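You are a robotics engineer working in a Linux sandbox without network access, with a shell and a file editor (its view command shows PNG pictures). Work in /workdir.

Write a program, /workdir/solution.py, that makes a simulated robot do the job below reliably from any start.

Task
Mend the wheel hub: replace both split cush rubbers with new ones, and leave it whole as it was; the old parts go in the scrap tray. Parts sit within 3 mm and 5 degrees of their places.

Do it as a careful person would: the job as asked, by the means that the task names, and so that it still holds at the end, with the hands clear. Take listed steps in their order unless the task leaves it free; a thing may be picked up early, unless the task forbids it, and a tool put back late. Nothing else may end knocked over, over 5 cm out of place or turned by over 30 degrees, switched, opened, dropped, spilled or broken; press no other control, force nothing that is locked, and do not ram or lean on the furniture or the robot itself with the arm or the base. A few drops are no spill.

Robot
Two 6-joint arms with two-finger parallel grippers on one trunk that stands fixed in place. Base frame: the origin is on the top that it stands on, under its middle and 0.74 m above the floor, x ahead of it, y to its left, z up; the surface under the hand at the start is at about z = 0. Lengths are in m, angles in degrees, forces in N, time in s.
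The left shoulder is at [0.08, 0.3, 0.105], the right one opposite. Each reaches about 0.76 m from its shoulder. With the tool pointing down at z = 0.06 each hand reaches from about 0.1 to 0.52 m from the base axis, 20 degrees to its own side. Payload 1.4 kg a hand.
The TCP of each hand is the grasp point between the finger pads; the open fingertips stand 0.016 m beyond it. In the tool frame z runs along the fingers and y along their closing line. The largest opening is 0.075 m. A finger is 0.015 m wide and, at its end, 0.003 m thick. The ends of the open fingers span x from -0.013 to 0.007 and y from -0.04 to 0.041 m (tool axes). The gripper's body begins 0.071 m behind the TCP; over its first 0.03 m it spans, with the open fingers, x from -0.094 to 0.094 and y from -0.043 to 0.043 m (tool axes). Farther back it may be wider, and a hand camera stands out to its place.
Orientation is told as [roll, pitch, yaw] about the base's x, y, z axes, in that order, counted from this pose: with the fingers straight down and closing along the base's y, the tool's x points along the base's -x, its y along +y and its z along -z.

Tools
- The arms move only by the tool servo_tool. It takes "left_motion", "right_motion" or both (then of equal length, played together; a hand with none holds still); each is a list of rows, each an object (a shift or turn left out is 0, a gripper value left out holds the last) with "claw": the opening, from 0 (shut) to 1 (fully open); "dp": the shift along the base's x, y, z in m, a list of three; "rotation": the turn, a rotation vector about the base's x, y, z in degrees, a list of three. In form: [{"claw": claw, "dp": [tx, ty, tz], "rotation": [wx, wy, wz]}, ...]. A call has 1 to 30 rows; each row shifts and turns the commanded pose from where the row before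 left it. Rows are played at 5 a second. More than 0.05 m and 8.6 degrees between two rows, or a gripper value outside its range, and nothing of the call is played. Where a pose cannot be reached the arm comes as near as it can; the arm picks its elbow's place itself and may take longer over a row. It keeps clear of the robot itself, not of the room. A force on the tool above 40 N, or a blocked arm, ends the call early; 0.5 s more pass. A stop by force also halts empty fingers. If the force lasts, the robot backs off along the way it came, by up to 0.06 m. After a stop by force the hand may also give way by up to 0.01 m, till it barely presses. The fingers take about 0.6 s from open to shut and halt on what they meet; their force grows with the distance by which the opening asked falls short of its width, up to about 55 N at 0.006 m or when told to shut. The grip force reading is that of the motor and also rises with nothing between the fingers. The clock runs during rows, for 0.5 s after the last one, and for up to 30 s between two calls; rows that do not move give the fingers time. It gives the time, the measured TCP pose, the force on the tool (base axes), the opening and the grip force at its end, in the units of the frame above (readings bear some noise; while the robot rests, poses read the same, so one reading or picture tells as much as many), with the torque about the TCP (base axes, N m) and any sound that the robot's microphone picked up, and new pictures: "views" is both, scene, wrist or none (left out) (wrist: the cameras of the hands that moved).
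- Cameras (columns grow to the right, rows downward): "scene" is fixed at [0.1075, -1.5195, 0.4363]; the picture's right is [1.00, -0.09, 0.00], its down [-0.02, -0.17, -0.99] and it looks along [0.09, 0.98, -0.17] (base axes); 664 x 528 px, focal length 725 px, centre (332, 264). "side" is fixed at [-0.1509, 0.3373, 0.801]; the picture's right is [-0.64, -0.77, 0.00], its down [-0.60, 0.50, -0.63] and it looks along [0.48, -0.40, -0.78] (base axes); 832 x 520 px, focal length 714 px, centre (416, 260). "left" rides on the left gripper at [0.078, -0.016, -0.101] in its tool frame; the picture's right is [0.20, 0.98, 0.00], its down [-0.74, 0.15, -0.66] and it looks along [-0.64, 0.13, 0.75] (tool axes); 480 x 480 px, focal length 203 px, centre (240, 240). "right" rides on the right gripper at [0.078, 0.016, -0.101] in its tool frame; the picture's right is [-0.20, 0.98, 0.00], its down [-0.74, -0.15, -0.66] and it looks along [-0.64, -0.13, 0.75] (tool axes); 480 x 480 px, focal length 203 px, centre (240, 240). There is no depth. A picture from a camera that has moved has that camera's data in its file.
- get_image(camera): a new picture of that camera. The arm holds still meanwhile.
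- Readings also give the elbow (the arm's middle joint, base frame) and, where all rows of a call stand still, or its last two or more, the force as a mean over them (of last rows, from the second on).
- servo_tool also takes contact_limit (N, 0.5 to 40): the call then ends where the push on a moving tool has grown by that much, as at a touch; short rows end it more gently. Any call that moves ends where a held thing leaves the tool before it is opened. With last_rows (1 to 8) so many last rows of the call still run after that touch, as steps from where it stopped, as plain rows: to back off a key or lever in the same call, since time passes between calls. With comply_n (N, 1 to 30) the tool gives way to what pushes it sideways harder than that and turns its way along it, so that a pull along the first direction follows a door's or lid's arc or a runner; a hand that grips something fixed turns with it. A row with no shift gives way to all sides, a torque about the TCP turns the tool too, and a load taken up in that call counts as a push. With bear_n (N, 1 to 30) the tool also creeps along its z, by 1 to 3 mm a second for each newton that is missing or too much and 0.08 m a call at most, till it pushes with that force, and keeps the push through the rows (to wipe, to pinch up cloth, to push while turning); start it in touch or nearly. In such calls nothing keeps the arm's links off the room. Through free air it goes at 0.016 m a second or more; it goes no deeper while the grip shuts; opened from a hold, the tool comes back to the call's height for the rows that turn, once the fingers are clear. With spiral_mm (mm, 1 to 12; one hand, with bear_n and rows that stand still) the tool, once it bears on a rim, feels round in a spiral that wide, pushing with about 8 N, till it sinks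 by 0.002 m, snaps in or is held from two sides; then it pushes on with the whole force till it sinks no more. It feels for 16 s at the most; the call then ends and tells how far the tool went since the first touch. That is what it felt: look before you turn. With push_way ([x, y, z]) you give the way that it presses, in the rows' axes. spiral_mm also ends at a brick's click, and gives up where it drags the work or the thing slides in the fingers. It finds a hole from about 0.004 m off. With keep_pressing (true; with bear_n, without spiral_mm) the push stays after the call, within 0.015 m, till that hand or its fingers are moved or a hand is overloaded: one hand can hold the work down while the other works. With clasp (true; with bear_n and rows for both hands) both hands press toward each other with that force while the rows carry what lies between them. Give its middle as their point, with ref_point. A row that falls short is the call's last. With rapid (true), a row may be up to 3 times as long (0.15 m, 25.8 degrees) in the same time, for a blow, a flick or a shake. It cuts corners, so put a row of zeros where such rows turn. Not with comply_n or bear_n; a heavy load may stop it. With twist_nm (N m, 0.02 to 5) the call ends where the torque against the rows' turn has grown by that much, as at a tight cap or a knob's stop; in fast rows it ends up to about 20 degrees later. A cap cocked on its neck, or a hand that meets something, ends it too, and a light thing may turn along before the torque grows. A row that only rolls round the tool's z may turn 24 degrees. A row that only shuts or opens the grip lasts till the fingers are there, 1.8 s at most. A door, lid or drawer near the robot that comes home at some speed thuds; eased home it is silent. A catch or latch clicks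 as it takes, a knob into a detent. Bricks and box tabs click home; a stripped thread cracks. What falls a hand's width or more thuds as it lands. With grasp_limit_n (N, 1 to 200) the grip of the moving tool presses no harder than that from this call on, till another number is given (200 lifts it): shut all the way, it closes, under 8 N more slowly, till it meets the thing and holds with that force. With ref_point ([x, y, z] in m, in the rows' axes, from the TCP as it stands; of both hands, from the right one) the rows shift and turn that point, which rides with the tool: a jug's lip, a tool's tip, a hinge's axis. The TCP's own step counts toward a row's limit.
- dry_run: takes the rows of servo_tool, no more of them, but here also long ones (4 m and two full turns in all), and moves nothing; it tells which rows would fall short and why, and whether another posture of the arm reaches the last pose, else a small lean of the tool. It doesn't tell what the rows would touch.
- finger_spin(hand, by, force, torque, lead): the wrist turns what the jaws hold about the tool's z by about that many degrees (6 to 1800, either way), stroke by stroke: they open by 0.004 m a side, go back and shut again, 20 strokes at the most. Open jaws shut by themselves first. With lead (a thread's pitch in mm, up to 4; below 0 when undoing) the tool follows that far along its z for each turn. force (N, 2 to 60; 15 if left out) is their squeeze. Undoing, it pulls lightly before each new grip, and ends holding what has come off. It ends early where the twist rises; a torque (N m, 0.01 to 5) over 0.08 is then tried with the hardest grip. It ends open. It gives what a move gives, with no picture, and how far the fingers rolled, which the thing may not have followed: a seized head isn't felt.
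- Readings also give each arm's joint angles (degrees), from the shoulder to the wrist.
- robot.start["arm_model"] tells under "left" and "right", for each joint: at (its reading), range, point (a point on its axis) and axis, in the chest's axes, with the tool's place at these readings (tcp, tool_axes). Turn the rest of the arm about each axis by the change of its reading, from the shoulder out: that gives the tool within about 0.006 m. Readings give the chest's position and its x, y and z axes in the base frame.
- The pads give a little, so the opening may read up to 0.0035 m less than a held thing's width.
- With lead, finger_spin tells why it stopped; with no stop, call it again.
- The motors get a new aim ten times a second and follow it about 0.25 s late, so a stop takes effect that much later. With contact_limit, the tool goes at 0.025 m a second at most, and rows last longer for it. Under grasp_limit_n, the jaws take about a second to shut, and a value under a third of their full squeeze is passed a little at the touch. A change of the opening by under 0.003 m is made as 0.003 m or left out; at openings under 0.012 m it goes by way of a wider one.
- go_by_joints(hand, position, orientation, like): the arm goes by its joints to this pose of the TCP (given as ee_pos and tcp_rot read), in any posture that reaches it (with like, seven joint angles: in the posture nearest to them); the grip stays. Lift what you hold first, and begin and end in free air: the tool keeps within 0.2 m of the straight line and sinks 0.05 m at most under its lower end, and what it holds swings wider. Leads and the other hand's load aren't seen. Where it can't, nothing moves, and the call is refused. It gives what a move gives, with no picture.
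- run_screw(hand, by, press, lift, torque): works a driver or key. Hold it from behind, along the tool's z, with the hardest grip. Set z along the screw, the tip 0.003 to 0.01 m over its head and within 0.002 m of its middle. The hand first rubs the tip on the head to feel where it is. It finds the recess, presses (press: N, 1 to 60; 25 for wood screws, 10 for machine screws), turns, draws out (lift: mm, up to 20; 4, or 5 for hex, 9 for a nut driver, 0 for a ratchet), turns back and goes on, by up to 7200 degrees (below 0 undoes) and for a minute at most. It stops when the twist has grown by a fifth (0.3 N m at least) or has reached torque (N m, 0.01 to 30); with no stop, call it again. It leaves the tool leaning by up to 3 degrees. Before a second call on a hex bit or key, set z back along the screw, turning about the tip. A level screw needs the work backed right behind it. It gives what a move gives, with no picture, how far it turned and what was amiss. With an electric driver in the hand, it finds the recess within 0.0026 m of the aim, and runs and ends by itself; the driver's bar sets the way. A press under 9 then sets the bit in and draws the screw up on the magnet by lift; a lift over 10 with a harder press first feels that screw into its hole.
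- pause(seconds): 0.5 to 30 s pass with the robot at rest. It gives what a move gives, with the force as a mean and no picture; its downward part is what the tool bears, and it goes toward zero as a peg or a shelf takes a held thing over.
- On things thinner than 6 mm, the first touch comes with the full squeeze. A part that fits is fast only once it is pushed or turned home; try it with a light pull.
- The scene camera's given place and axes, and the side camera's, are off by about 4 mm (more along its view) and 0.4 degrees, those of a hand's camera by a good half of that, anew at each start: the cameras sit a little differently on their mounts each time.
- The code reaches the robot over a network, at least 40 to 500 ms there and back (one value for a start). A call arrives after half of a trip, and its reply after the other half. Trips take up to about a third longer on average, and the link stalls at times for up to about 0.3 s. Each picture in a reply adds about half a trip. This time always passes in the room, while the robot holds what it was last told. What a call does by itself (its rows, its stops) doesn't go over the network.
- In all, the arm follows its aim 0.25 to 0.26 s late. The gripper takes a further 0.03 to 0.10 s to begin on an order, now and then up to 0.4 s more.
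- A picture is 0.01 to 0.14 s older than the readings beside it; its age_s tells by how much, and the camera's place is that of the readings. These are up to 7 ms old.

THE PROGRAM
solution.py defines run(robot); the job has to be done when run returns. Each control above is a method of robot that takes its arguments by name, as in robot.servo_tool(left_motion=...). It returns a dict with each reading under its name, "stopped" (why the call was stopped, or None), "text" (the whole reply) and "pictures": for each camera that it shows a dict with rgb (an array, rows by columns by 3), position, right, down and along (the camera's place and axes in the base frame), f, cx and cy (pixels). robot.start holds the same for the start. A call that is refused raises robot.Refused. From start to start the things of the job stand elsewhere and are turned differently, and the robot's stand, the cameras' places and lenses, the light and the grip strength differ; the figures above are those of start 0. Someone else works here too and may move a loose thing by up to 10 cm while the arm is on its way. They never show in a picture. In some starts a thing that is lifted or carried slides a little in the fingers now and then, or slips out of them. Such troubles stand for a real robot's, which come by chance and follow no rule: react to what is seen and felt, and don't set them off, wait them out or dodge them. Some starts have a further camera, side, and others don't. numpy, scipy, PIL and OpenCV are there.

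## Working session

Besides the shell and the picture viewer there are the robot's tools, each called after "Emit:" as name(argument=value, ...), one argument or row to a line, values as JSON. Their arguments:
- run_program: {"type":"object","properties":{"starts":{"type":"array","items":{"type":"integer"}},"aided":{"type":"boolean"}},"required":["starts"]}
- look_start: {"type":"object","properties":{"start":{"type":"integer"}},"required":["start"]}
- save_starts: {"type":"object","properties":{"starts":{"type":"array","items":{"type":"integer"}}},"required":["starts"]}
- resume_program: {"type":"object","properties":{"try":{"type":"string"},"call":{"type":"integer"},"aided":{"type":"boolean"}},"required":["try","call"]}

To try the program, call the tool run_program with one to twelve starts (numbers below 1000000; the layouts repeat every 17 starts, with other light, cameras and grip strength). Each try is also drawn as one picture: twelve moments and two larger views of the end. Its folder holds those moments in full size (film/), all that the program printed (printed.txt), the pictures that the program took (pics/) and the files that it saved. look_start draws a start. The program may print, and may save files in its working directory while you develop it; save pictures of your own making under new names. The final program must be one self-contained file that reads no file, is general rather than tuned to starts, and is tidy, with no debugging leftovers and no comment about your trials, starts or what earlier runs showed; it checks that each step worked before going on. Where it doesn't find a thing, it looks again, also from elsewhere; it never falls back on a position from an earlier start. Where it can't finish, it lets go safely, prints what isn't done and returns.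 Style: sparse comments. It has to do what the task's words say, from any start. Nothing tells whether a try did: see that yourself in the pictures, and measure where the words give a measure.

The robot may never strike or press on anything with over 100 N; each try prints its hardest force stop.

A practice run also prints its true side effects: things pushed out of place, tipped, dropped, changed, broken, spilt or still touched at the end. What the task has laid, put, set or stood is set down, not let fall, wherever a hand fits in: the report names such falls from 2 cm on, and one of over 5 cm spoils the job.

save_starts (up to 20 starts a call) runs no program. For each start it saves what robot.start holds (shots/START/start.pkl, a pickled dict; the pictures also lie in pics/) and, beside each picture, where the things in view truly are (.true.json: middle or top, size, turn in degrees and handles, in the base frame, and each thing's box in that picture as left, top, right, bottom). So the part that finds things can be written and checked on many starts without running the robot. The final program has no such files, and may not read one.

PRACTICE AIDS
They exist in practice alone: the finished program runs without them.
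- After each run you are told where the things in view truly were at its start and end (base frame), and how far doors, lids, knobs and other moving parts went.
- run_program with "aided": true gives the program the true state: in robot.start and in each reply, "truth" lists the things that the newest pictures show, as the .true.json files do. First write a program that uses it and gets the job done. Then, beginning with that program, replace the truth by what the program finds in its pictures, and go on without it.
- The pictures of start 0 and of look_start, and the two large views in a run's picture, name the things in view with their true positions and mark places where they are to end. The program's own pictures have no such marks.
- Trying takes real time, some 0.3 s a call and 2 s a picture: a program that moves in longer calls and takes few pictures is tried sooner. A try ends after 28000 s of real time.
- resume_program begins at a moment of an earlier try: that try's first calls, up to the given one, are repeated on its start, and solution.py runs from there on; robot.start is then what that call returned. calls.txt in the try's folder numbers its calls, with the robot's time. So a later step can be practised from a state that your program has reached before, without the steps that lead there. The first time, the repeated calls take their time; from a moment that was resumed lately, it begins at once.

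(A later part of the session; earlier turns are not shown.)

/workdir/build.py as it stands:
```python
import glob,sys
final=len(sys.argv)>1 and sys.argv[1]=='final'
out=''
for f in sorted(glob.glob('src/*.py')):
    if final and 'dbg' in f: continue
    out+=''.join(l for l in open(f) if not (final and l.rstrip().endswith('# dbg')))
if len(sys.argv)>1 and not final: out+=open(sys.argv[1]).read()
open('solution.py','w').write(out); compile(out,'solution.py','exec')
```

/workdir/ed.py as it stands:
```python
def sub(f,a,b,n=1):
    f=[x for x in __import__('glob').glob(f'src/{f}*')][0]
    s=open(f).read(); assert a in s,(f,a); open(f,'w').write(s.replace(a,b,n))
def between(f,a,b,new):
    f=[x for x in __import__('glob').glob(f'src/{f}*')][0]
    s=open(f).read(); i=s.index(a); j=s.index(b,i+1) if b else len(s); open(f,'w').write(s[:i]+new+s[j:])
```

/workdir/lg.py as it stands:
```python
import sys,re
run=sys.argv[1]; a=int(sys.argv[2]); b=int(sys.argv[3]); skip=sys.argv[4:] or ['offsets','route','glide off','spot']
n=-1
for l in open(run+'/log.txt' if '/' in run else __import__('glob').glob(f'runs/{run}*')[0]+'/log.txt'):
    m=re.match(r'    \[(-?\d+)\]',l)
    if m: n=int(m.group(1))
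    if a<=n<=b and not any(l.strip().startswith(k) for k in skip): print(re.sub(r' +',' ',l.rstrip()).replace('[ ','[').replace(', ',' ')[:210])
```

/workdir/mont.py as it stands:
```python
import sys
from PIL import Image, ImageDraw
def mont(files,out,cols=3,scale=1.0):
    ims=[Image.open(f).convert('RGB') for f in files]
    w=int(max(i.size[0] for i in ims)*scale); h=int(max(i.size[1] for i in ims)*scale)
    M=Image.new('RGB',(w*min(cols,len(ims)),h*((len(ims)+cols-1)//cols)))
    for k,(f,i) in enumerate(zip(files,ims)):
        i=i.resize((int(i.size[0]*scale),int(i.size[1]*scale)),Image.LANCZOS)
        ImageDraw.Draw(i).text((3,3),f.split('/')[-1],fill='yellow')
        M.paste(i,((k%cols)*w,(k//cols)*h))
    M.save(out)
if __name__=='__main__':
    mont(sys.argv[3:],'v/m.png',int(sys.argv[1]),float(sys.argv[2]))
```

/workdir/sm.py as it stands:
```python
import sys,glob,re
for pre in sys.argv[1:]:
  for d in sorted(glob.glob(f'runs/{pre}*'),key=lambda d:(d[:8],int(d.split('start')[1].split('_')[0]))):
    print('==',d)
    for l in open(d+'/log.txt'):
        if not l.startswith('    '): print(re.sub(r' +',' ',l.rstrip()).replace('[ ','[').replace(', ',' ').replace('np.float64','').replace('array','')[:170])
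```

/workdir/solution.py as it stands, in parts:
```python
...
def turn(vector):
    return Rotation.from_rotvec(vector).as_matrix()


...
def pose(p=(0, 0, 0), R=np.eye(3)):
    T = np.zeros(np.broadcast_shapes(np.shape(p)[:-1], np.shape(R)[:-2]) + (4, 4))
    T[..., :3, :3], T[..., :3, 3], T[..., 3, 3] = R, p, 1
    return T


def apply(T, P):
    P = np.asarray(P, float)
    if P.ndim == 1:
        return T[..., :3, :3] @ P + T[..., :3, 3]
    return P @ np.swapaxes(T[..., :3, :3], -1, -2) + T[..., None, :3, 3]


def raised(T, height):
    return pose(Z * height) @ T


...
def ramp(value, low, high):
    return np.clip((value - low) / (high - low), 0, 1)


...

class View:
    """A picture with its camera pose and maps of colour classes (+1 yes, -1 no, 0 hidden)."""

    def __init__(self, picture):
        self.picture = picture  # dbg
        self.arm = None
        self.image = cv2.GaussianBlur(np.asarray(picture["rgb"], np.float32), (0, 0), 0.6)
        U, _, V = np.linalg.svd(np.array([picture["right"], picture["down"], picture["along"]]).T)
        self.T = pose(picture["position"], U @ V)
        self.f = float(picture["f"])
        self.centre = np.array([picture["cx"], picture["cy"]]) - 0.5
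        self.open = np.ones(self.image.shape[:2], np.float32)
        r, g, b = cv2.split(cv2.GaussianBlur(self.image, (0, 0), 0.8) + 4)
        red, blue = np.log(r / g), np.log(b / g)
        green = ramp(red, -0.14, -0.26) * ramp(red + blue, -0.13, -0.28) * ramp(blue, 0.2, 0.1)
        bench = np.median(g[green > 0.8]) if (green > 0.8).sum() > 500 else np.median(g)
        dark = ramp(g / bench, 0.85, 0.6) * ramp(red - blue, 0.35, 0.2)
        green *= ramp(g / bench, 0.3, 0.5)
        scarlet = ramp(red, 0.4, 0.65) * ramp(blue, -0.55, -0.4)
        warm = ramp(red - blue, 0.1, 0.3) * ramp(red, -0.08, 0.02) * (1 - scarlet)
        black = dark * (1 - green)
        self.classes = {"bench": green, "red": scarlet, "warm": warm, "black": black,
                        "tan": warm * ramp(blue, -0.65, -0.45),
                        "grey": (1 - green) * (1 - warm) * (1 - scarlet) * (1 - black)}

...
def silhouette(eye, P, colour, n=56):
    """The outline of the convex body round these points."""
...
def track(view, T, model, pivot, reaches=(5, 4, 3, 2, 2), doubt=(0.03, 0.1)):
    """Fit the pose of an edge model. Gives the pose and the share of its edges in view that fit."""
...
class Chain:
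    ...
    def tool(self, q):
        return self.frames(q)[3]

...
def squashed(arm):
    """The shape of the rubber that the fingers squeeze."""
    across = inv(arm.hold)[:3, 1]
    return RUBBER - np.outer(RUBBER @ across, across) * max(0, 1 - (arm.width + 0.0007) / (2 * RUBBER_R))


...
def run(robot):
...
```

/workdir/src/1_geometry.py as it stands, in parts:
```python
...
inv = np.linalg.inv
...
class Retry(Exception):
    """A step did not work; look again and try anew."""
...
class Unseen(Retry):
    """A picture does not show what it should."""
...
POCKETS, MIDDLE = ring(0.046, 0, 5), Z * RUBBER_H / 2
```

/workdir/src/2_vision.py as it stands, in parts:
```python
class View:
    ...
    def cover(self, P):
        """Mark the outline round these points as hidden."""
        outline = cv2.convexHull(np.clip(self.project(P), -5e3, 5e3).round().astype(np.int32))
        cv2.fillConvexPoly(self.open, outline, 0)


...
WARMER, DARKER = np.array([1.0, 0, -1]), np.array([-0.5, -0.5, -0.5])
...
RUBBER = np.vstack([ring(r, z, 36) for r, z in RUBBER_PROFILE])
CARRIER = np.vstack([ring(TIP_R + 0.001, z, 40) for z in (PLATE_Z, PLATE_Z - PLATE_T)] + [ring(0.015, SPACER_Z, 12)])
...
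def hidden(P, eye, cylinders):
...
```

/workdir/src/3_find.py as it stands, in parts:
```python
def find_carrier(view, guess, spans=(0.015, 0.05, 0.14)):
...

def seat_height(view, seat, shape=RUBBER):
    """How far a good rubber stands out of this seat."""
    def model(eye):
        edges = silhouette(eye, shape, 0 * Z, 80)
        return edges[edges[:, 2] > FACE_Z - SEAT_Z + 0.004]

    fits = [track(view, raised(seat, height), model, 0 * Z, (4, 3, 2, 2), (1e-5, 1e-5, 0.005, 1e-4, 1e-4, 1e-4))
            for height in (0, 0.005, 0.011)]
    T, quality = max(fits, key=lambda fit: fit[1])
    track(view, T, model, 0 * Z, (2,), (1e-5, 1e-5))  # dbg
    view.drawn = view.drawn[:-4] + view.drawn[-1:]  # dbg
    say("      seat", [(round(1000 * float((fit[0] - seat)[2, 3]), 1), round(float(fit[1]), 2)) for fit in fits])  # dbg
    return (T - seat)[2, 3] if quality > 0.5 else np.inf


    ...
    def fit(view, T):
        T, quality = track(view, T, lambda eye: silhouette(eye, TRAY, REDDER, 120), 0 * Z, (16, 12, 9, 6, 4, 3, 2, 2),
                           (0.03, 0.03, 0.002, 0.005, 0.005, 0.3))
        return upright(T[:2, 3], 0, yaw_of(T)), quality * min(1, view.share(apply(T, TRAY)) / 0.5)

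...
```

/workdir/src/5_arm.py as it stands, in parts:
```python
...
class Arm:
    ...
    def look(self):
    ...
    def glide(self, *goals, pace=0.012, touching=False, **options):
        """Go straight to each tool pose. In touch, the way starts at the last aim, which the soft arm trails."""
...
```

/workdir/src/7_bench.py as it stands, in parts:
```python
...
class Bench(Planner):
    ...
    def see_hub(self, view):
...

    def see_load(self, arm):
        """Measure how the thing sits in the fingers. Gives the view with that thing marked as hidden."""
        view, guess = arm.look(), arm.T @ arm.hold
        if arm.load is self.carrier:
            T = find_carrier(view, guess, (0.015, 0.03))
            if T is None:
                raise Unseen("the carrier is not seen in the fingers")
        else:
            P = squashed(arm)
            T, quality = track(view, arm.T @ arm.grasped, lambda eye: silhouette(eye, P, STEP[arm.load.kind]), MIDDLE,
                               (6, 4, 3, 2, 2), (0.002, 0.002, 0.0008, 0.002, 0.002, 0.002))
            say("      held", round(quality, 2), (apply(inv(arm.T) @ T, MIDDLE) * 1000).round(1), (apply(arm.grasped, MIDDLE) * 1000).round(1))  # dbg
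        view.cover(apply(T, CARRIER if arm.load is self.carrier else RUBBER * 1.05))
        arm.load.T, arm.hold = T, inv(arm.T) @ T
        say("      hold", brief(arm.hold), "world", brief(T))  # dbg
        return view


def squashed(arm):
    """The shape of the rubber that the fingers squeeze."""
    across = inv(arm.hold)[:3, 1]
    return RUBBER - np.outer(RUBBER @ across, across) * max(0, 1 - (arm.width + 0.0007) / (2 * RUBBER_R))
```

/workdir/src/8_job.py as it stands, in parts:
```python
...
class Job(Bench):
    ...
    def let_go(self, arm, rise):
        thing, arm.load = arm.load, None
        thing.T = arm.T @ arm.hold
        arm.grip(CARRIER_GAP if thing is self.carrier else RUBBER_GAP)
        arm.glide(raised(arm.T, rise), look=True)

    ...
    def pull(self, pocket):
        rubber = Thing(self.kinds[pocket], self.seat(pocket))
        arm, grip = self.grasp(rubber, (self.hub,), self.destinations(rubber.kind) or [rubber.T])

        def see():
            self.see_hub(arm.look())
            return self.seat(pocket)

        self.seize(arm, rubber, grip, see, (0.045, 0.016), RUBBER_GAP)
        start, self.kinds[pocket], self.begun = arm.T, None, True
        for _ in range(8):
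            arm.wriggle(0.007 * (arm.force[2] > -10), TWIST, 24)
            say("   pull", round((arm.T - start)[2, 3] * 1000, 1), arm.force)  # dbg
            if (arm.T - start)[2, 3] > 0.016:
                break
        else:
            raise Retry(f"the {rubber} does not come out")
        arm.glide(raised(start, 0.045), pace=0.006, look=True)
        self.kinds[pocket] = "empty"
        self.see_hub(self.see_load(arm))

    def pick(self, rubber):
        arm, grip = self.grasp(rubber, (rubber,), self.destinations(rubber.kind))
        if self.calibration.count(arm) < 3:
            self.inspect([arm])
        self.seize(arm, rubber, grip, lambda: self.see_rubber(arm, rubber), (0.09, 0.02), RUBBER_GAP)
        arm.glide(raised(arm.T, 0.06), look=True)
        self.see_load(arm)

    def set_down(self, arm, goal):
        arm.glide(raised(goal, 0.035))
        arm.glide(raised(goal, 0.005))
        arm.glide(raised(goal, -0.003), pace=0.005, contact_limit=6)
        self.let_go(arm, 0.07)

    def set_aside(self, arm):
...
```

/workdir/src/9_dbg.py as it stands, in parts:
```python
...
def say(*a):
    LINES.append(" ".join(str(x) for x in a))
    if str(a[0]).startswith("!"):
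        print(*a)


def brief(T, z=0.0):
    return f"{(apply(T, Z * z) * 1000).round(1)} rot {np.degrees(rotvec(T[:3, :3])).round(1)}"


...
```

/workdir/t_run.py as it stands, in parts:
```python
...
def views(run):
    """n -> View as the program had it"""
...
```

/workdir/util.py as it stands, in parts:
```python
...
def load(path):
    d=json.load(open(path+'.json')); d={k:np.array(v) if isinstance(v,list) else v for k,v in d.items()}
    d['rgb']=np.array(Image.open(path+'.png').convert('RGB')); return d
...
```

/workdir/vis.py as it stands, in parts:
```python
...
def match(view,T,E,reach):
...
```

```bash
cd /workdir && python3 lg.py 020_start24 60 76 offsets route spot 'glide off' hub hold | cut -c1-200; echo; python3 lg.py 020_start28 66 72 offsets route spot 'glide off' hub hold | cut -c1-200
```

```text
 [60] t 181.2 left [0.3222 -0.0075 0.0948] [0.2 3.2 57.6] F [3.5 -2.2 5.0] w 0.0236 52.0
 TRUTH cush ru [0.324 -0.007 0.07] 44.0 0
 entry 60 [1.2 -0.7 11.1] true z 8 tilt 0 [3.5 -2.2 5. ]
 [61] t 182.7 left [0.3221 -0.0075 0.0948] [0.2 3.2 57.6] F [3.2 -1.5 4.8] w 0.0236 52.1
 [62] t 185.8 left [0.3228 -0.0078 0.0914] [-0.1 3.4 57.3] F [3.3 -2.2 5.3] w 0.0236 52.5
 TRUTH cush ru [0.325 -0.007 0.067] 43.0 1
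 push 62 7.6 [3.3 -2.2 5.3] true z 5 tilt 1
 [63] t 188.8 left [0.3224 -0.0083 0.0872] [0.2 3.5 57.3] F [2.5 -0.7 6.9] w 0.0236 52.2
 TRUTH cush ru [0.325 -0.008 0.063] 43.0 0
 push 63 3.4 [2.5 -0.7 6.9] true z 1 tilt 0
 [64] t 191.9 left [0.3214 -0.0065 0.0854] [0.1 3.7 57.0] F [1.0 0.9 14.5] w 0.0236 51.7
 TRUTH cush ru [0.324 -0.006 0.062] 43.0 1
 push 64 3.0 [1. 0.9 14.5] true z 0 tilt 1
 [65] t 195.0 left [0.3215 -0.0067 0.0849] [0.1 3.8 57.2] F [1.5 1.1 20.1] w 0.0236 52.2
 push 65 3.1 [1.5 1.1 20.1] true z 0 tilt 1
 [66] t 198.0 left [0.3207 -0.0075 0.0842] [-0.3 4.1 57.0] F [2.9 3.8 23.1] w 0.0236 51.5
 TRUTH cush ru [0.324 -0.007 0.062] 44.0 1
 push 66 3.0 [2.9 3.8 23.1] true z 0 tilt 1
 [67] t 201.1 left [0.3204 -0.0069 0.0837] [-0.2 4.1 57.3] F [1.4 3.2 22.9] w 0.0236 52.6
 push 67 3.4 [1.4 3.2 22.9] true z 0 tilt 1
 [68] t 204.1 left [0.3201 -0.0067 0.0823] [-0.3 4.5 56.6] F [1.1 4.2 24.5] w 0.0236 52.1
 TRUTH cush ru [0.325 -0.007 0.062] 43.0 1
 push 68 3.0 [1.1 4.2 24.5] true z 0 tilt 1
 [69] t 207.2 left [0.3202 -0.0069 0.0812] [-0.2 4.5 56.9] F [2.2 4.6 26.9] w 0.0236 52.6
 TRUTH cush ru [0.325 -0.007 0.062] 44.0 1
 push 69 2.9 [2.2 4.6 26.9] true z 0 tilt 1
 [70] t 210.3 left [0.3201 -0.0067 0.08] [0.0 4.6 57.3] F [1.8 3.8 26.2] w 0.0236 52.4
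 SLIDE 70 cush rubber [0.1 1.9 -4.5] tilt 1 2 w 0.0236
 push 70 2.8 [1.8 3.8 26.2] true z 0 tilt 1
 [71] t 213.4 left [0.3199 -0.0068 0.0784] [0.0 4.6 57.5] F [1.8 4.0 27.2] w 0.0236 51.7
 SLIDE 71 cush rubber [0. 1.8 -6.1] tilt 1 2 w 0.0236
 push 71 2.8 [1.8 4. 27.2] true z 0 tilt 1
 [72] t 216.5 left [0.3197 -0.0066 0.0778] [0.0 4.7 57.6] F [3.5 4.1 30.1] w 0.0236 52.0
 SLIDE 72 cush rubber [0.1 1.5 -6.7] tilt 1 2 w 0.0236
 push 72 2.8 [3.5 4.1 30.1] true z 0 tilt 1
 [73] t 219.0 left [0.3217 -0.0087 0.0857] [-0.1 4.4 57.8] F [-1.9 5.4 9.6] w 0.0236 52.1
 TRUTH cush ru [0.325 -0.008 0.062] 44.0 0
 [74] t 220.3 left [0.3218 -0.0087 0.0859] [0.1 4.4 57.9] F [-1.4 4.9 6.8] w 0.0236 51.9
 TRUTH cush ru [0.325 -0.008 0.062] 44.0 1
 [75] t 222.4 left [0.322 -0.0087 0.0858] [0.2 4.3 57.8] F [3.5 -2.8 1.3] w 0.0417 0.0
 [76] t 224.1 left [0.3235 -0.0056 0.1095] [0.5 2.7 58.4] F [-1.0 1.2 -0.5] w 0.0417 0.1
 seat [(-0.7 0.85) (-0.6 0.85) (11.4 0.17)]
 seat error -0.7
 grasp good rubber left 1.28 lean 0 [16. -15. 139. 56. 87. 24.]

 [66] t 160.7 right [0.2722 -0.0867 0.0868] [3.0 -0.8 93.1] F [1.9 2.1 5.5] w 0.023 54.0
 TRUTH cush ru [0.274 -0.078 0.068] 50.0 1
 push 66 5.4 [1.9 2.1 5.5] true z 6 tilt 1
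 [67] t 163.2 right [0.2724 -0.0871 0.0824] [2.7 -0.6 93.0] F [0.5 2.7 8.2] w 0.023 53.7
 TRUTH cush ru [0.274 -0.078 0.064] 50.0 1
 push 67 1.1 [0.5 2.7 8.2] true z 2 tilt 1
 [68] t 165.6 right [0.273 -0.0874 0.0808] [2.5 -0.6 93.5] F [0.6 2.1 14.3] w 0.023 54.2
 push 68 0.3 [0.6 2.1 14.3] true z 2 tilt 1
 [69] t 168.1 right [0.272 -0.0889 0.0779] [2.4 -0.8 93.9] F [-0.3 4.5 22.8] w 0.023 53.5
 TRUTH cush ru [0.274 -0.078 0.062] 51.0 1
 push 69 -0.9 [-0.3 4.5 22.8] true z 0 tilt 1
 [70] t 170.5 right [0.2718 -0.0893 0.0773] [2.4 -0.7 93.9] F [-1.4 4.2 24.2] w 0.023 53.9
 SLIDE 70 cush rubber [-0.6 2.1 -4.4] tilt 1 1 w 0.023
 push 70 -0.9 [-1.4 4.2 24.2] true z 0 tilt 1
 [71] t 172.0 right [0.2735 -0.0875 0.0799] [2.4 -0.8 94.0] F [-4.0 -2.1 4.7] w 0.0226 54.1
 [72] t 173.1 right [0.2733 -0.0877 0.079] [2.4 -0.6 94.1] F [-1.2 -0.7 3.3] w 0.0417 0.1
 TRUTH cush ru [0.274 -0.077 0.062] 51.0 1
```

```bash
cd /workdir && python3 lg.py 020_start24 46 59 offsets route spot 'glide off' hub | cut -c1-200; python3 mont.py 3 0.55 runs/020_start24/o05[3-9]_left.jpg runs/020_start24/o060_left.jpg; ls runs/020_start24/o05*
```

```text
 [46] t 143.7 left [0.3583 0.1455 0.1079] [-2.1 -17.6 -61.1] F [1.7 0.3 1.1] w 0.024 52.0
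 TRUTH split c [0.359 0.143 0.089] -90.0 0
 held 0.32 [1.2 1.2 20.1] [1.7 1.5 20.1]
 hold [5.1 1.3 33.6] rot [-82.9 -143.4 12.2] world [363.4 142.5 74.3] rot [0. 0.1 0.4]
 tray [365.7 169.7 0. ] rot [0. 0. 90.1] 0.85
 [47] t 145.8 left [0.3593 0.1445 0.0735] [-2.0 -17.8 -61.8] F [0.7 -0.3 1.1] w 0.024 52.4
 TRUTH split c [0.36 0.142 0.055] -91.0 0
 [48] t 147.6 left [0.3593 0.1441 0.0432] [-2.0 -17.7 -61.8] F [0.2 -0.1 0.2] w 0.024 51.2
 TRUTH split c [0.361 0.142 0.024] -91.0 0
 [49] t 149.2 left [0.3605 0.1439 0.0368] [-2.1 -17.8 -61.4] F [0.8 0.0 1.3] w 0.0241 52.0 stopped in row 3 (left hand): the force on the tool changed by as much as was asked; the commanded pose now l
 TRUTH split c [0.362 0.141 0.018] -90.0 0
 [50] t 150.8 left [0.3605 0.1438 0.0369] [-2.1 -17.8 -61.4] F [-0.4 -0.1 0.7] w 0.0422 0.0
 [51] t 153.2 left [0.3608 0.1442 0.1058] [-2.1 -17.7 -61.4] F [0.7 -0.4 -0.2] w 0.0422 0.1
 in tray [(array([0.366 0.14 ]) np.float64(0.86)) (array([0.366 0.196]) np.float64(0.81))] [0.3661 0.1412 0.0172]
 grasp good rubber left 0.88 lean 0 [57. -8. 133. 55. 87. 6.]
 [52] t 156.5 left [0.1458 0.1451 0.1256] [-2.8 0.2 -51.6] F [0.2 0.3 -1.6] w 0.0422 0.1
 rubber [152.8 145.5 13. ] rot [0. -0. -0.] [1.0]
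 [53] t 159.2 left [0.1462 0.1471 0.0539] [-2.8 0.2 -51.3] F [-1.6 0.6 1.5] w 0.0422 0.1
 rubber [153.7 145.1 12.9] rot [0. -0. -0.] [1.0]
 [54] t 161.4 left [0.1482 0.1469 0.0339] [-2.6 -0.3 -51.7] F [0.2 0.4 1.0] w 0.0422 0.1
 [55] t 163.1 left [0.1488 0.1477 0.034] [-2.7 -0.3 -51.5] F [-1.8 0.7 0.8] w 0.0238 52.4
 TRUTH cush ru [0.152 0.148 0.014] -66.0 1
 [56] t 165.5 left [0.1503 0.1479 0.0932] [-2.7 -0.3 -51.6] F [-0.4 -0.4 -0.3] w 0.0238 51.8
 TRUTH cush ru [0.153 0.148 0.073] -66.0 1
 held 0.97 [-0.7 0.8 19.6] [-0.5 -1. 19.9]
 hold [-0.6 0.8 33.6] rot [-75.9 -162.9 0.3] world [156.2 146.1 58.4] rot [0. -0. -0.1]
 insert 1 0.9 0
 [57] t 171.2 left [0.3235 -0.0094 0.1284] [0.8 2.3 58.2] F [1.0 -0.8 0.3] w 0.0236 52.4
 TRUTH cush ru [0.325 -0.009 0.103] 44.0 1
 held 0.71 [1.2 0.1 20.1] [-0.5 -1. 19.9]
 hold [1.3 0.1 34.1] rot [-75.9 -162.9 0.3] world [328.1 -10.9 91.9] rot [0.4 0. 109.7]
 [58] t 173.0 left [0.3227 -0.0062 0.1102] [0.8 2.3 58.5] F [1.5 -1.7 0.8] w 0.0236 52.2
 TRUTH cush ru [0.324 -0.005 0.085] 44.0 1
 [59] t 174.9 left [0.323 -0.005 0.1064] [0.6 2.4 58.5] F [4.3 -3.6 1.2] w 0.0236 51.8
 TRUTH cush ru [0.325 -0.005 0.081] 44.0 1
 line 59 [-0.4 0.6 21.7] true z 19 tilt 1
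runs/020_start24/o051_left.jpg
runs/020_start24/o052_left.jpg
runs/020_start24/o053_left.jpg
runs/020_start24/o056_left.jpg
runs/020_start24/o057_left.jpg
runs/020_start24/o058_left.jpg
runs/020_start24/o059_left.jpg
```

```bash
cd /workdir && cat crop.py; cat t_held.py | head -40; python3 - <<'E'
import cv2,numpy as np
a=[cv2.imread(f'runs/020_start24/o0{n}_left.jpg')[330:730,330:730] for n in (56,57,59)]
cv2.imwrite('v/m.png',np.hstack(a))
E
```

```text
import sys,numpy as np,cv2,util,t_run,solution as S
def crop(run,ns,k=8,half=40,gain=0.6,out='v/a.png',cols=4,over=None):
    V=t_run.views(run); ims=[]
    for n in ns:
        v=V[n]; c=v.project(S.apply(v.tool,np.array([[0,0,.02]])))[0].round().astype(int)
        im=np.asarray(v.picture['rgb'])[c[1]-half:c[1]+half,c[0]-half:c[0]+half]
        im=cv2.resize((255*(im/255)**gain).astype(np.uint8),None,fx=k,fy=k,interpolation=cv2.INTER_CUBIC)
        if over:
            for P in over(v,n):
                for u in (v.project(P)-(c-half)+.5)*k-.5: cv2.circle(im,(int(round(u[0])),int(round(u[1]))),1,(255,0,255),-1)
        ims.append(im)
    while len(ims)%cols: ims.append(0*ims[0])
    util.sv(np.vstack([np.hstack(ims[i:i+cols]) for i in range(0,len(ims),cols)]),out)
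import sys,glob,pickle,numpy as np, solution as S, t_run
from multiprocessing import Pool
S.say=lambda *a:None
def cases(run):
    out=[]; hubs=[]
    V=t_run.views(run)
    for n,v in V.items():
        tr=v.truth or []
        hub=[t for t in tr if t['name']=='wheel hub']
        if not hub or not .024<v.width<.03: continue
        held=[t for t in tr if t['name']=='cush rubber' and S.norm(t['centre']-v.tool[:3,3])<.04 and t['centre'][2]>.079]
        if not held: continue
        H=S.upright(hub[0]['centre'],0,(hub[0]['yaw']+90)*S.DEG)
        if S.norm((H-v.tool)[:2,3])>.07: continue
        kinds=[]
        for c in S.POCKETS:
            p=S.apply(H,c+S.Z*.062); k='empty'
            for t in tr:
                if 'cush' in t['name'] and S.norm((t['centre']-p)[:2])<.02 and t['centre'][2]<.15:
                    k=('split' if 'split' in t['name'] else 'good') if abs(t['centre'][2]-.062)<.003 else None
            kinds.append(k)
        T,_=S.search([v],H,S.HUB_DISC,(.008,.008,0,0,0,0),S.Z*S.FACE_Z)
        T,q=S.track(v,T,lambda e:S.hub_edges(e,kinds),S.Z*S.FACE_Z,(9,7,5,4,3,2,2),(0.01,0.03))
        if q<.8 or held[0]['tilt']>1: continue
        R=T@S.inv(H)@S.pose(np.array(held[0]['centre'])-S.MIDDLE)
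        out.append((run,n,v,R,T))
    return out
def one(run):
    rows=[]
    for run,n,v,R,T in cases(run):
        class A: pass
        a=A(); a.hold=S.inv(v.tool)@R; a.width=v.width
        P=S.squashed(a); r=[]
        for doubt in ((.02,.02,.02,1e-4,1e-4,1e-4),(.02,.02,1e-5,1e-4,1e-4,1e-4)):
            F,q=S.track(v,R,lambda eye:S.silhouette(eye,P,S.DARKER),S.MIDDLE,(5,4,3,2,2),doubt)
            r+=list(v.tool[:3,:3].T@(F-R)[:3,3]*1000)+[q]
        rows.append((run[5:],n,r,S.apply(a.hold,S.MIDDLE)*1000,v.width))
    return rows
if __name__=='__main__':
    runs=[r for p in sys.argv[1:] for r in sorted(glob.glob(f'runs/{p}*'))]
```

View /workdir/v/m.png

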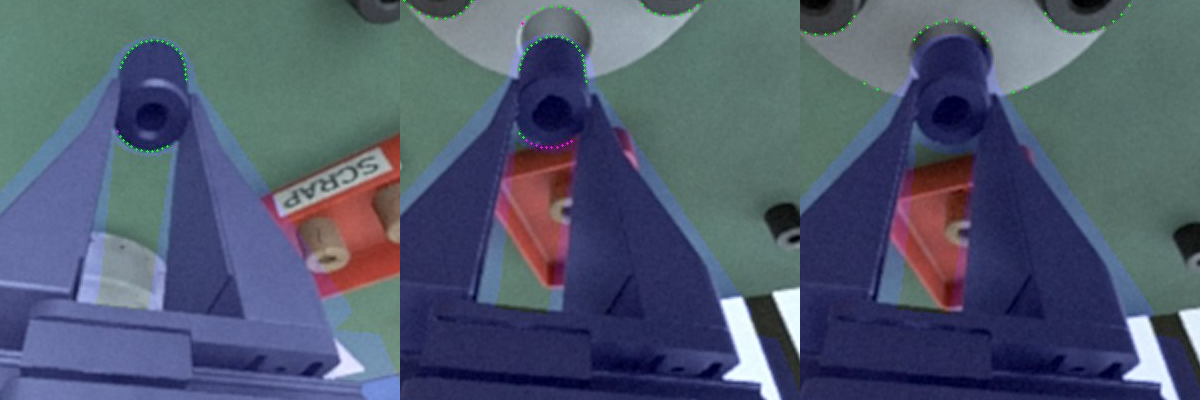

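```bash
cd /workdir && python3 - <<'E'
from ed import *
sub('2','''        red, blue = np.log(r / g), np.log(b / g)
        green = ramp(red, -0.14, -0.26) * ramp(red + blue, -0.13, -0.28) * ramp(blue, 0.2, 0.1)
        bench = np.median(g[green > 0.8]) if (green > 0.8).sum() > 500 else np.median(g)
        dark = ramp(g / bench, 0.85, 0.6) * ramp(red - blue, 0.35, 0.2)
        green *= ramp(g / bench, 0.3, 0.5)
        scarlet = ramp(red, 0.4, 0.65) * ramp(blue, -0.55, -0.4)
        warm = ramp(red - blue, 0.1, 0.3) * ramp(red, -0.08, 0.02) * (1 - scarlet)
''','''        red, blue, level = np.log(r / g), np.log(b / g), np.median(g)
        bench = greenness(red, blue) > 0.8
        if bench.sum() > 500:
            level = np.median(g[bench])
            red += np.clip(BENCH_TINT[0] - np.median(red[bench]), -0.12, 0.12)
            blue += np.clip(BENCH_TINT[1] - np.median(blue[bench]), -0.08, 0.08)
        dark = ramp(g / level, 0.85, 0.6) * ramp(red - blue, 0.35, 0.2)
        green = greenness(red, blue) * ramp(g / level, 0.3, 0.5)
        scarlet = ramp(red, 0.4, 0.65) * ramp(blue, -0.55, -0.4)
        warm = ramp(red - blue, 0.08, 0.25) * ramp(red, -0.08, 0.02) * (1 - scarlet)
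''')
sub('2','''

class View:''','''

BENCH_TINT = -0.35, -0.11  # Log of red and of blue over green; the bench serves as white balance.


def greenness(red, blue):
    return ramp(red, -0.14, -0.26) * ramp(red + blue, -0.13, -0.28) * ramp(blue, 0.2, 0.1)


class View:''')
E
python3 build.py; cat > t_slide.py <<'E'
import glob,sys,re,numpy as np,pickle
import solution as S, t_run
from multiprocessing import Pool
S.say=lambda *a:None
def one(run):
    V=t_run.views(run); out=[]
    n=-1; L=open(run+'/log.txt').read().split('\n'); items=[]
    for i,l in enumerate(L):
        m=re.match(r'    \[(-?\d+)\]',l)
        if m: n=int(m.group(1))
        if l.startswith('  grasp'): items.append([l.split()[1]])
        if l.strip().startswith('held'):
            nums=[float(x) for x in re.findall(r'-?\d+\.?\d*',L[i+1])]
            items[-1].append((n,S.pose(np.array(nums[:3])/1000,S.turn(np.radians(nums[3:6])))))
    for it in items:
        if len(it)<3: continue
        kind=it[0]; hold=it[1][1]; v0=V[it[1][0]]
        class A: pass
        a=A(); a.hold=hold
        s=f"{run[5:]} {kind}"
        for n,_ in it[1:]:
            v=V[n]; a.width=v.width; P=S.squashed(a); col=S.DARKER if kind=='good' else 0*S.Z
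            model=lambda eye:S.silhouette(eye,P,col)
            G=v.tool@hold
            f=[S.track(v,S.raised(G,-d),model,S.MIDDLE,(5,4,3,2,2),(1e-4,1e-4,.004,.002,.002,.002)) for d in (0,.004,.008)]
            T,q=max(f,key=lambda f:f[1])
            F,q2=S.track(v,T,model,S.MIDDLE,(4,3,2,2),(.003,.003,.003,.1,.1,.002))
            s+=f" | {n} dz {1000*(S.apply(T,S.MIDDLE)-S.apply(G,S.MIDDLE))[2]:.1f} q {q:.2f} free {q2:.2f}"
        out.append(s)
    return out
if __name__=='__main__':
    runs=[r for p in sys.argv[1:] for r in sorted(glob.glob(f'runs/{p}*'))]
    for o in Pool(2).map(one,runs): print('\n'.join(o))
E
python3 t_slide.py 019 020; grep -h SLIDE runs/020*/log.txt | head -20
```

```text
019_start12 split | 28 dz 0.0 q 0.91 free 0.94 | 29 dz 0.6 q 1.00 free 1.00
019_start12 split | 42 dz 0.1 q 0.88 free 0.85 | 43 dz 0.5 q 0.94 free 0.94
019_start12 good | 54 dz -0.1 q 0.97 free 0.97 | 55 dz 0.9 q 0.57 free 0.81
019_start12 good | 72 dz -0.1 q 0.97 free 0.97 | 73 dz -1.6 q 0.65 free 0.91
019_start13 split | 28 dz -0.0 q 0.97 free 1.00 | 29 dz 0.1 q 0.94 free 0.97
019_start13 split | 42 dz -0.2 q 0.88 free 0.82 | 43 dz -0.3 q 0.94 free 0.94
019_start13 good | 55 dz -0.0 q 0.97 free 0.91 | 56 dz -0.7 q 0.88 free 0.88
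019_start13 good | 73 dz -0.1 q 0.97 free 1.00 | 74 dz -0.3 q 0.88 free 0.94
019_start14 split | 29 dz -0.1 q 1.00 free 0.97 | 30 dz 0.8 q 1.00 free 0.94
019_start14 split | 45 dz 0.2 q 0.97 free 0.91 | 46 dz 0.6 q 0.97 free 0.97
019_start14 good | 56 dz 0.1 q 0.94 free 0.97 | 57 dz -1.3 q 0.91 free 0.91
019_start14 good | 73 dz 0.0 q 1.00 free 1.00 | 74 dz 0.2 q 0.82 free 0.82
019_start15 split | 27 dz 0.0 q 0.91 free 0.88 | 28 dz -0.3 q 0.97 free 0.88
019_start15 split | 42 dz -0.2 q 0.94 free 0.90 | 43 dz -0.1 q 0.94 free 0.97
019_start15 good | 53 dz -0.1 q 0.94 free 0.94 | 54 dz 0.2 q 0.94 free 0.88
019_start15 good | 71 dz -0.0 q 0.94 free 0.94 | 72 dz -0.3 q 0.91 free 0.94
019_start16 split | 27 dz 0.1 q 0.91 free 0.94 | 28 dz 0.1 q 0.94 free 0.94
019_start16 split | 41 dz -0.1 q 0.91 free 0.94 | 42 dz -0.4 q 0.97 free 1.00
019_start16 good | 53 dz 0.0 q 0.97 free 0.94 | 54 dz -0.1 q 0.84 free 0.79
019_start16 good | 71 dz -0.1 q 0.74 free 0.74 | 73 dz -0.4 q 0.69 free 0.77
019_start17 split | 34 dz -0.4 q 0.97 free 0.88 | 35 dz -0.6 q 0.97 free 0.94
019_start17 split | 48 dz 0.1 q 0.94 free 0.94 | 49 dz 0.3 q 0.91 free 0.94
019_start17 good | 67 dz 0.1 q 0.84 free 0.85 | 68 dz -0.6 q 0.82 free 0.82
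019_start17 good | 89 dz 0.0 q 0.97 free 0.94 | 90 dz -0.3 q 0.94 free 0.91
019_start19 split | 29 dz -0.1 q 0.97 free 0.97 | 30 dz -0.3 q 0.94 free 0.90
019_start19 split | 44 dz -0.0 q 0.91 free 0.94 | 45 dz -0.6 q 0.91 free 0.97
019_start19 good | 56 dz 0.0 q 0.97 free 0.97 | 57 dz -1.0 q 0.94 free 0.91
019_start19 good | 73 dz -0.0 q 0.97 free 0.97 | 74 dz 0.9 q 0.91 free 0.85
019_start21 split | 54 dz 0.2 q 0.97 free 0.97 | 55 dz -0.4 q 0.97 free 1.00
019_start21 split | 70 dz 0.1 q 0.97 free 0.97 | 71 dz -0.1 q 1.00 free 1.00
019_start21 good | 82 dz 0.0 q 0.94 free 0.94 | 83 dz -0.7 q 0.79 free 0.85
019_start21 good | 99 dz 0.1 q 0.97 free 0.97 | 100 dz 0.4 q 0.84 free 0.88
020_start17 split | 33 dz -0.0 q 0.94 free 0.91 | 34 dz 0.3 q 0.97 free 0.91
020_start17 split | 47 dz -0.2 q 0.91 free 0.97 | 48 dz 0.2 q 0.94 free 0.94
020_start17 good | 61 dz -0.0 q 0.94 free 0.91 | 63 dz -2.3 q 0.94 free 0.97
020_start17 good | 80 dz 0.1 q 0.97 free 0.94 | 81 dz 0.4 q 1.00 free 0.94
020_start21 split | 31 dz -0.1 q 0.97 free 0.94 | 32 dz -0.0 q 1.00 free 1.00
020_start21 split | 45 dz 0.0 q 0.97 free 0.97 | 46 dz 0.3 q 0.94 free 1.00
020_start21 good | 59 dz 0.1 q 0.97 free 0.97 | 60 dz -0.0 q 0.78 free 0.84
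020_start21 good | 76 dz 0.0 q 0.97 free 1.00 | 77 dz 1.1 q 0.88 free 0.85
020_start22 split | 32 dz -0.1 q 0.91 free 0.88 | 33 dz -0.1 q 0.94 free 0.91
020_start22 split | 46 dz -0.2 q 0.91 free 0.89 | 47 dz 0.1 q 0.97 free 0.97
020_start22 good | 58 dz 0.1 q 0.97 free 0.89 | 59 dz -0.5 q 0.82 free 0.85
020_start22 good | 75 dz 0.0 q 0.64 free 0.61 | 76 dz 0.2 q 0.85 free 0.88
020_start23 split | 31 dz -0.0 q 0.94 free 0.94 | 32 dz -1.1 q 0.91 free 0.94
020_start23 split | 46 dz 0.0 q 0.94 free 0.94 | 47 dz 0.3 q 0.94 free 0.94
020_start24 split | 31 dz 0.0 q 1.00 free 1.00 | 32 dz -0.1 q 0.97 free 1.00
020_start24 split | 45 dz -0.1 q 0.94 free 0.94 | 46 dz 0.2 q 0.85 free 0.85
020_start24 good | 56 dz -0.0 q 0.97 free 0.97 | 57 dz -4.6 q 0.88 free 0.83
020_start24 good | 81 dz -0.0 q 0.91 free 0.91 | 82 dz -0.7 q 0.91 free 0.97
020_start25 split | 57 dz 0.3 q 0.94 free 0.94 | 58 dz 1.1 q 0.94 free 0.97
020_start25 split | 72 dz 0.3 q 0.97 free 0.94 | 73 dz 0.3 q 1.00 free 0.97
020_start25 good | 84 dz 0.1 q 0.94 free 0.97 | 85 dz -0.9 q 0.62 free 0.78
020_start25 good | 101 dz 0.1 q 0.94 free 0.94 | 103 dz 0.9 q 0.50 free 0.90
020_start26 split | 33 dz -0.2 q 0.97 free 0.91 | 34 dz -0.3 q 0.94 free 0.91
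020_start26 split | 47 dz 0.2 q 0.97 free 0.94 | 48 dz 0.0 q 0.94 free 0.91
020_start26 good | 59 dz 0.1 q 0.94 free 1.00 | 60 dz 2.4 q 0.32 free 0.77
020_start26 good | 79 dz -0.1 q 0.91 free 0.91 | 81 dz 0.9 q 0.73 free 0.81
020_start27 split | 30 dz 0.2 q 0.94 free 0.97 | 31 dz -0.0 q 0.97 free 0.91 | 32 dz 0.1 q 0.97 free 0.94
020_start27 split | 45 dz -0.0 q 0.97 free 0.97 | 46 dz -0.2 q 0.97 free 0.94
020_start27 good | 56 dz 0.1 q 1.00 free 1.00 | 57 dz -0.0 q 0.84 free 0.84
020_start27 good | 72 dz 0.0 q 0.94 free 0.94 | 73 dz 0.6 q 0.88 free 0.84
020_start28 split | 33 dz -0.0 q 0.97 free 0.97 | 34 dz 0.0 q 0.91 free 0.94
020_start28 split | 47 dz 0.1 q 0.94 free 0.94 | 48 dz 0.2 q 0.97 free 0.97
020_start28 good | 60 dz 0.0 q 0.97 free 0.97 | 61 dz -0.4 q 0.77 free 0.77
020_start28 good | 80 dz 0.0 q 0.97 free 0.97 | 81 dz -0.7 q 0.85 free 0.91
020_start31 split | 29 dz 0.2 q 0.90 free 0.94 | 30 dz 0.4 q 0.88 free 0.97
020_start31 split | 44 dz 0.2 q 0.97 free 0.94 | 45 dz 0.8 q 0.94 free 0.97
020_start31 good | 55 dz -0.1 q 0.91 free 0.94 | 56 dz 0.0 q 0.91 free 0.91
020_start31 good | 72 dz -0.0 q 0.94 free 0.97 | 73 dz -0.6 q 0.78 free 0.79
   SLIDE 49 split cush rubber [ 1.7  0.4 -5.1] tilt 0 1 w 0.0238
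   SLIDE 50 split cush rubber [ 1.  -0.1 -5. ] tilt 0 1 w 0.0238
   SLIDE 51 split cush rubber [ 1.6 -0.4 -5.1] tilt 0 1 w 0.0238
   SLIDE 70 cush rubber [ 0.1  1.9 -4.5] tilt 1 2 w 0.0236
   SLIDE 71 cush rubber [ 0.   1.8 -6.1] tilt 1 2 w 0.0236
   SLIDE 72 cush rubber [ 0.1  1.5 -6.7] tilt 1 2 w 0.0236
   SLIDE 70 cush rubber [-0.6  2.1 -4.4] tilt 1 1 w 0.023
```

```bash
cd /workdir && python3 - <<'E'
from ed import *
between('7','    def see_load(self, arm):','def squashed','''    def see_load(self, arm, fresh=False):
        """Measure how the thing sits in the fingers. Gives the view with that thing marked as hidden."""
        view, T = arm.look(), arm.T @ arm.hold
        if arm.load is self.carrier:
            T = find_carrier(view, T, (0.015, 0.03))
            if T is None:
                raise Unseen("the carrier is not seen in the fingers")
        else:
            T = track_held(view, T, squashed(arm), arm.load.kind, fresh)
        view.cover(apply(T, CARRIER if arm.load is self.carrier else RUBBER * 1.05))
        arm.load.T, arm.hold = T, inv(arm.T) @ T
        say("      hold", brief(arm.hold), "world", brief(T))  # dbg
        return view


''')
sub('3','''def seat_height(''','''def track_held(view, guess, shape, kind, fresh):
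    """A rubber in the fingers. A fresh grip may be off to the side; later the rubber can only slide down."""
    def model(eye):
        return silhouette(eye, shape, DARKER * (kind == "good"))

    slides, doubt = ((0,), (0.002, 0.002, 0.0008)) if fresh else ((0, 0.004, 0.008), (1e-4, 1e-4, 0.004))
    fits = [track(view, raised(guess, -slide), model, MIDDLE, (6, 4, 3, 2, 2), doubt + (0.002,) * 3) for slide in slides]
    T, quality = max(fits, key=lambda fit: fit[1])
    say("      held", round(quality, 2), ((apply(T, MIDDLE) - apply(guess, MIDDLE)) * 1000).round(1))  # dbg
    if not fresh and quality > 0.6 and abs((T - guess)[2, 3]) > 0.002:  # dbg
        say("  slid", round(quality, 2), ((apply(T, MIDDLE) - apply(guess, MIDDLE)) * 1000).round(1))  # dbg
    return T if quality > 0.6 and (fresh or (T - guess)[2, 3] < -0.0015) else guess


def seat_height(''')
sub('8','''        self.see_hub(self.see_load(arm))

    def pick''','''        self.see_hub(self.see_load(arm, fresh=True))

    def pick''')
sub('8','''        arm.glide(raised(arm.T, 0.06), look=True)
        self.see_load(arm)
''','''        self.see_load(arm, fresh=True)
        arm.glide(raised(arm.T, 0.06), look=True)
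        self.see_load(arm)
''')
E
grep -n "grasped" src/*.py
```

```text
src/5_arm.py:20:        self.load = self.hold = self.grasped = None
src/8_job.py:49:        arm.hold = arm.grasped = inv(arm.T) @ thing.T
src/9_dbg.py:27:    if reply.get("truth") and arm.load is not None and arm.grasped is not None:
src/9_dbg.py:29:        G = arm.T @ arm.grasped
```

```bash
cd /workdir && python3 sm.py 020_start25 | head -30; python3 - <<'E'
from ed import *
sub('8','''        arm.glide(raised(goal, 0.035))
        arm.glide(raised(goal, 0.005))
        arm.glide(raised(goal, -0.003), pace=0.005, contact_limit=6)
        self.let_go(arm, 0.07)
''','''        arm.glide(raised(goal, 0.04))
        arm.glide(raised(goal, 0.008), contact_limit=12)
        if arm.stopped and (arm.T - goal)[2, 3] > 0.018:
            arm.glide(raised(goal, 0.06))
            raise Retry(f"something is in the way of the {arm.load}")
        arm.glide(raised(goal, -0.003), pace=0.005, contact_limit=6)
        self.let_go(arm, 0.07)
''')
E
python3 build.py; grep -h "  mount" runs/020*/log.txt
```

```text
== runs/020_start25
 wall 0.6940000000000011 [-35. -25.1492 104.9568 75.1924 90. -0. ]
 take carrier left [0.63 3.37] [33. -8. 113. 66. 91. -4.]
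 lift [-0.4 0.4 -9.2]
 park [202. -4. -56.] rot [-0. -0. -34.4] 0.65
 down 1.1 [1.2 -5.5 7.5]
 pockets ['good' 'split' 'good' 'split' 'good'] [None None None None None]
 grasp split rubber left 0.87 lean 0 [18. -8. 120. 60. 91. -3.]
 pull 5.2 [-2.7 0.1 -5.5]
 pull 14.4 [0. 1.1 -1.2]
 pull 21.8 [-0.1 0. -1.4]
 in tray [(([0.194 0.536]) (0.87))] [0.191 0.535 0.0179]
 grasp split rubber left 1.2 lean 0 [44. -9. 121. 60. 91. 2.]
 pull 6.3 [-1.7 1.9 -4.5]
 pull 15.0 [-0.5 -0.3 0.3]
 pull 22.3 [-1. 1.3 -0.6]
 in tray [(([0.242 0.512]) (0.84)) (([0.19  0.532]) (0.71))] [0.2412 0.5137 0.0182]
 grasp good rubber left 0.0 lean 0 [-6. 6. 117. 48. 91. 3.]
 insert 3 0.0 0
 line 87 [1.2 0. 20.3] true z 20 tilt 1
 entry 88 [1.2 -1.5 9.4] true z 9 tilt 1 [-0.5 -2.6 6. ]
 push 90 5.7 [0.9 -0.8 7.4] true z 5 tilt 1
 push 91 0.5 [-2.1 1. 5.3] true z 0 tilt 1
 push 92 0.4 [2.3 -2.4 21.5] true z 0 tilt 1
 seat error -0.0
 grasp good rubber left 0.03 lean 0 [-133. -16. 138. 51. 92. 26.]
 note 99 stopped in row 3 (left hand): the arm was blocked; the commanded pose is now the measured one None
 note 100 stopped in row 2 (left hand): the arm was blocked; the commanded pose is now the measured one None
 insert 1 0.0 0
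 line 105 [-0.8 1.4 21.9] true z 22 tilt 1
  mount 0 12.5 [ 1.9  2.7 -5.9]
  mount 0 13.0 [-0.4 -0.6 -6.4]
  mount 0 14.3 [-1.  -0.7 -3.7]
  mount 0 14.0 [ 0.2  0.2 -4.9]
  mount 0 12.6 [ 0.3  0.  -4.4]
  mount 0 13.2 [ 2.1  1.9 -5.1]
  mount 0 18.1 [ 1.6 -1.  -2.2]
  mount 0 18.1 [ 1.6  1.7 -0.5]
  mount 0 14.1 [ 0.1  2.8 -4.8]
```

```bash
cd /workdir && python3 lg.py 020_start25 94 104 offsets spot hub TRUTH | cut -c1-220; sed -n 98,104p runs/020_start25/calls.txt | cut -c1-400
```

```text
 [94] t 254.1 left [0.2166 0.1492 0.0856] [0.4 -8.9 -42.1] F [-1.0 0.4 -0.2] w 0.0418 0.0
 [95] t 255.5 left [0.2165 0.1495 0.1164] [0.4 -8.8 -41.9] F [-0.1 -0.4 -0.8] w 0.0418 0.1
 glide off [-0.1 -0.1 0.9] [0.1 0.1 0.2]
 seat [(-0.0 0.9) (-0.0 0.9) (12.3 0.2)]
 seat error -0.0
 grasp good rubber left 0.03 lean 0 [-133. -16. 138. 51. 92. 26.]
 route [0.04 0. ] [0. 0.] 1.02
 [96] t 262.5 left [0.0334 0.4846 0.1334] [-1.5 -8.1 123.7] F [-0.6 3.2 1.7] w 0.0418 0.1
 [97] t 264.5 left [-0.0509 0.4402 0.1288] [-1.9 -8.2 159.0] F [-1.5 0.6 -0.3] w 0.0418 0.1
 rubber [10.5 435.8 15.3] rot [0.1 -0. 0. ] [0.93]
 [98] t 266.5 left [-0.047 0.4542 0.0591] [-2.0 -7.9 158.5] F [-1.1 -0.1 1.5] w 0.0418 0.0
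 glide off [-0.3 -0.5 0.4] [-0.1 0. -0.1]
 rubber [11. 435.4 16. ] rot [0.1 -0. -0. ] [0.84 0.55 0.48 0.32 0.29 0.38 0.29 0.34 0.46 0.59]
 [99] t 268.6 left [-0.0455 0.4544 0.0387] [-2.0 -7.9 158.5] F [-1.0 0.6 -0.9] w 0.0418 0.0 stopped in row 3 (left hand): the arm was blocked; the commanded pose is now the measured one
 note 99 stopped in row 3 (left hand): the arm was blocked; the commanded pose is now the measured one None
 glide off [0.6 0.1 -0.7] [-0.1 0. -0.1]
 [100] t 270.3 left [-0.0456 0.4541 0.0387] [-2.0 -7.8 158.6] F [-0.8 0.5 -0.4] w 0.0232 59.7 stopped in row 2 (left hand): the arm was blocked; the commanded pose is now the measured one
 note 100 stopped in row 2 (left hand): the arm was blocked; the commanded pose is now the measured one None
 [101] t 272.2 left [-0.0458 0.4548 0.0995] [-2.0 -8.0 158.5] F [-0.1 -1.3 -2.0] w 0.0232 59.8
 glide off [-0.8 0.3 0.7] [0.1 0.2 -0.1]
 held 0.91 [-1.3 -0.8 18.4] [-0.6 0.1 18.9]
 hold [-1.3 -0.9 32.4] rot [-177.1 31.2 -0.1] world [9.8 436.8 63.1] rot [0.2 0.2 -0.1]
 insert 1 0.0 0
 route [0. 0.] [0.015 0. ] 0.84
 [102] t 279.1 left [0.2749 0.2351 0.1441] [1.8 -7.8 -21.0] F [-1.6 0.4 -2.7] w 0.0232 60.5
 [103] t 280.0 left [0.274 0.2356 0.1289] [1.8 -7.6 -21.5] F [0.4 -0.7 0.3] w 0.0232 60.1
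 held 0.9 [-1.5 0.5 18.6] [-0.6 0.1 18.9]
 hold [-1.6 0.5 32.6] rot [-177.1 31.2 -0.1] world [275. 245.2 91.9] rot [-0.3 0.6 -179.8]
 [104] t 281.3 left [0.2733 0.2363 0.1109] [1.6 -8.0 -21.6] F [1.3 -1.4 0.2] w 0.0232 59.9
 glide off [-0.4 1.4 -0.3] [0. 0.1 -0.1]
98 266.5 s servo_tool
99 268.6 s servo_tool
100 270.3 s servo_tool
101 272.2 s servo_tool
102 279.1 s servo_tool
103 280.0 s servo_tool
104 281.3 s servo_tool
```

```bash
cd /workdir && python3 mont.py 3 0.5 runs/020_start25/o097_left.jpg runs/020_start25/o098_left.jpg runs/020_start25/o101_left.jpg; grep -l "was blocked" runs/0*/log.txt
```

```text
runs/014_start8/log.txt
runs/015_start8/log.txt
runs/017_start8/log.txt
runs/020_start25/log.txt
```

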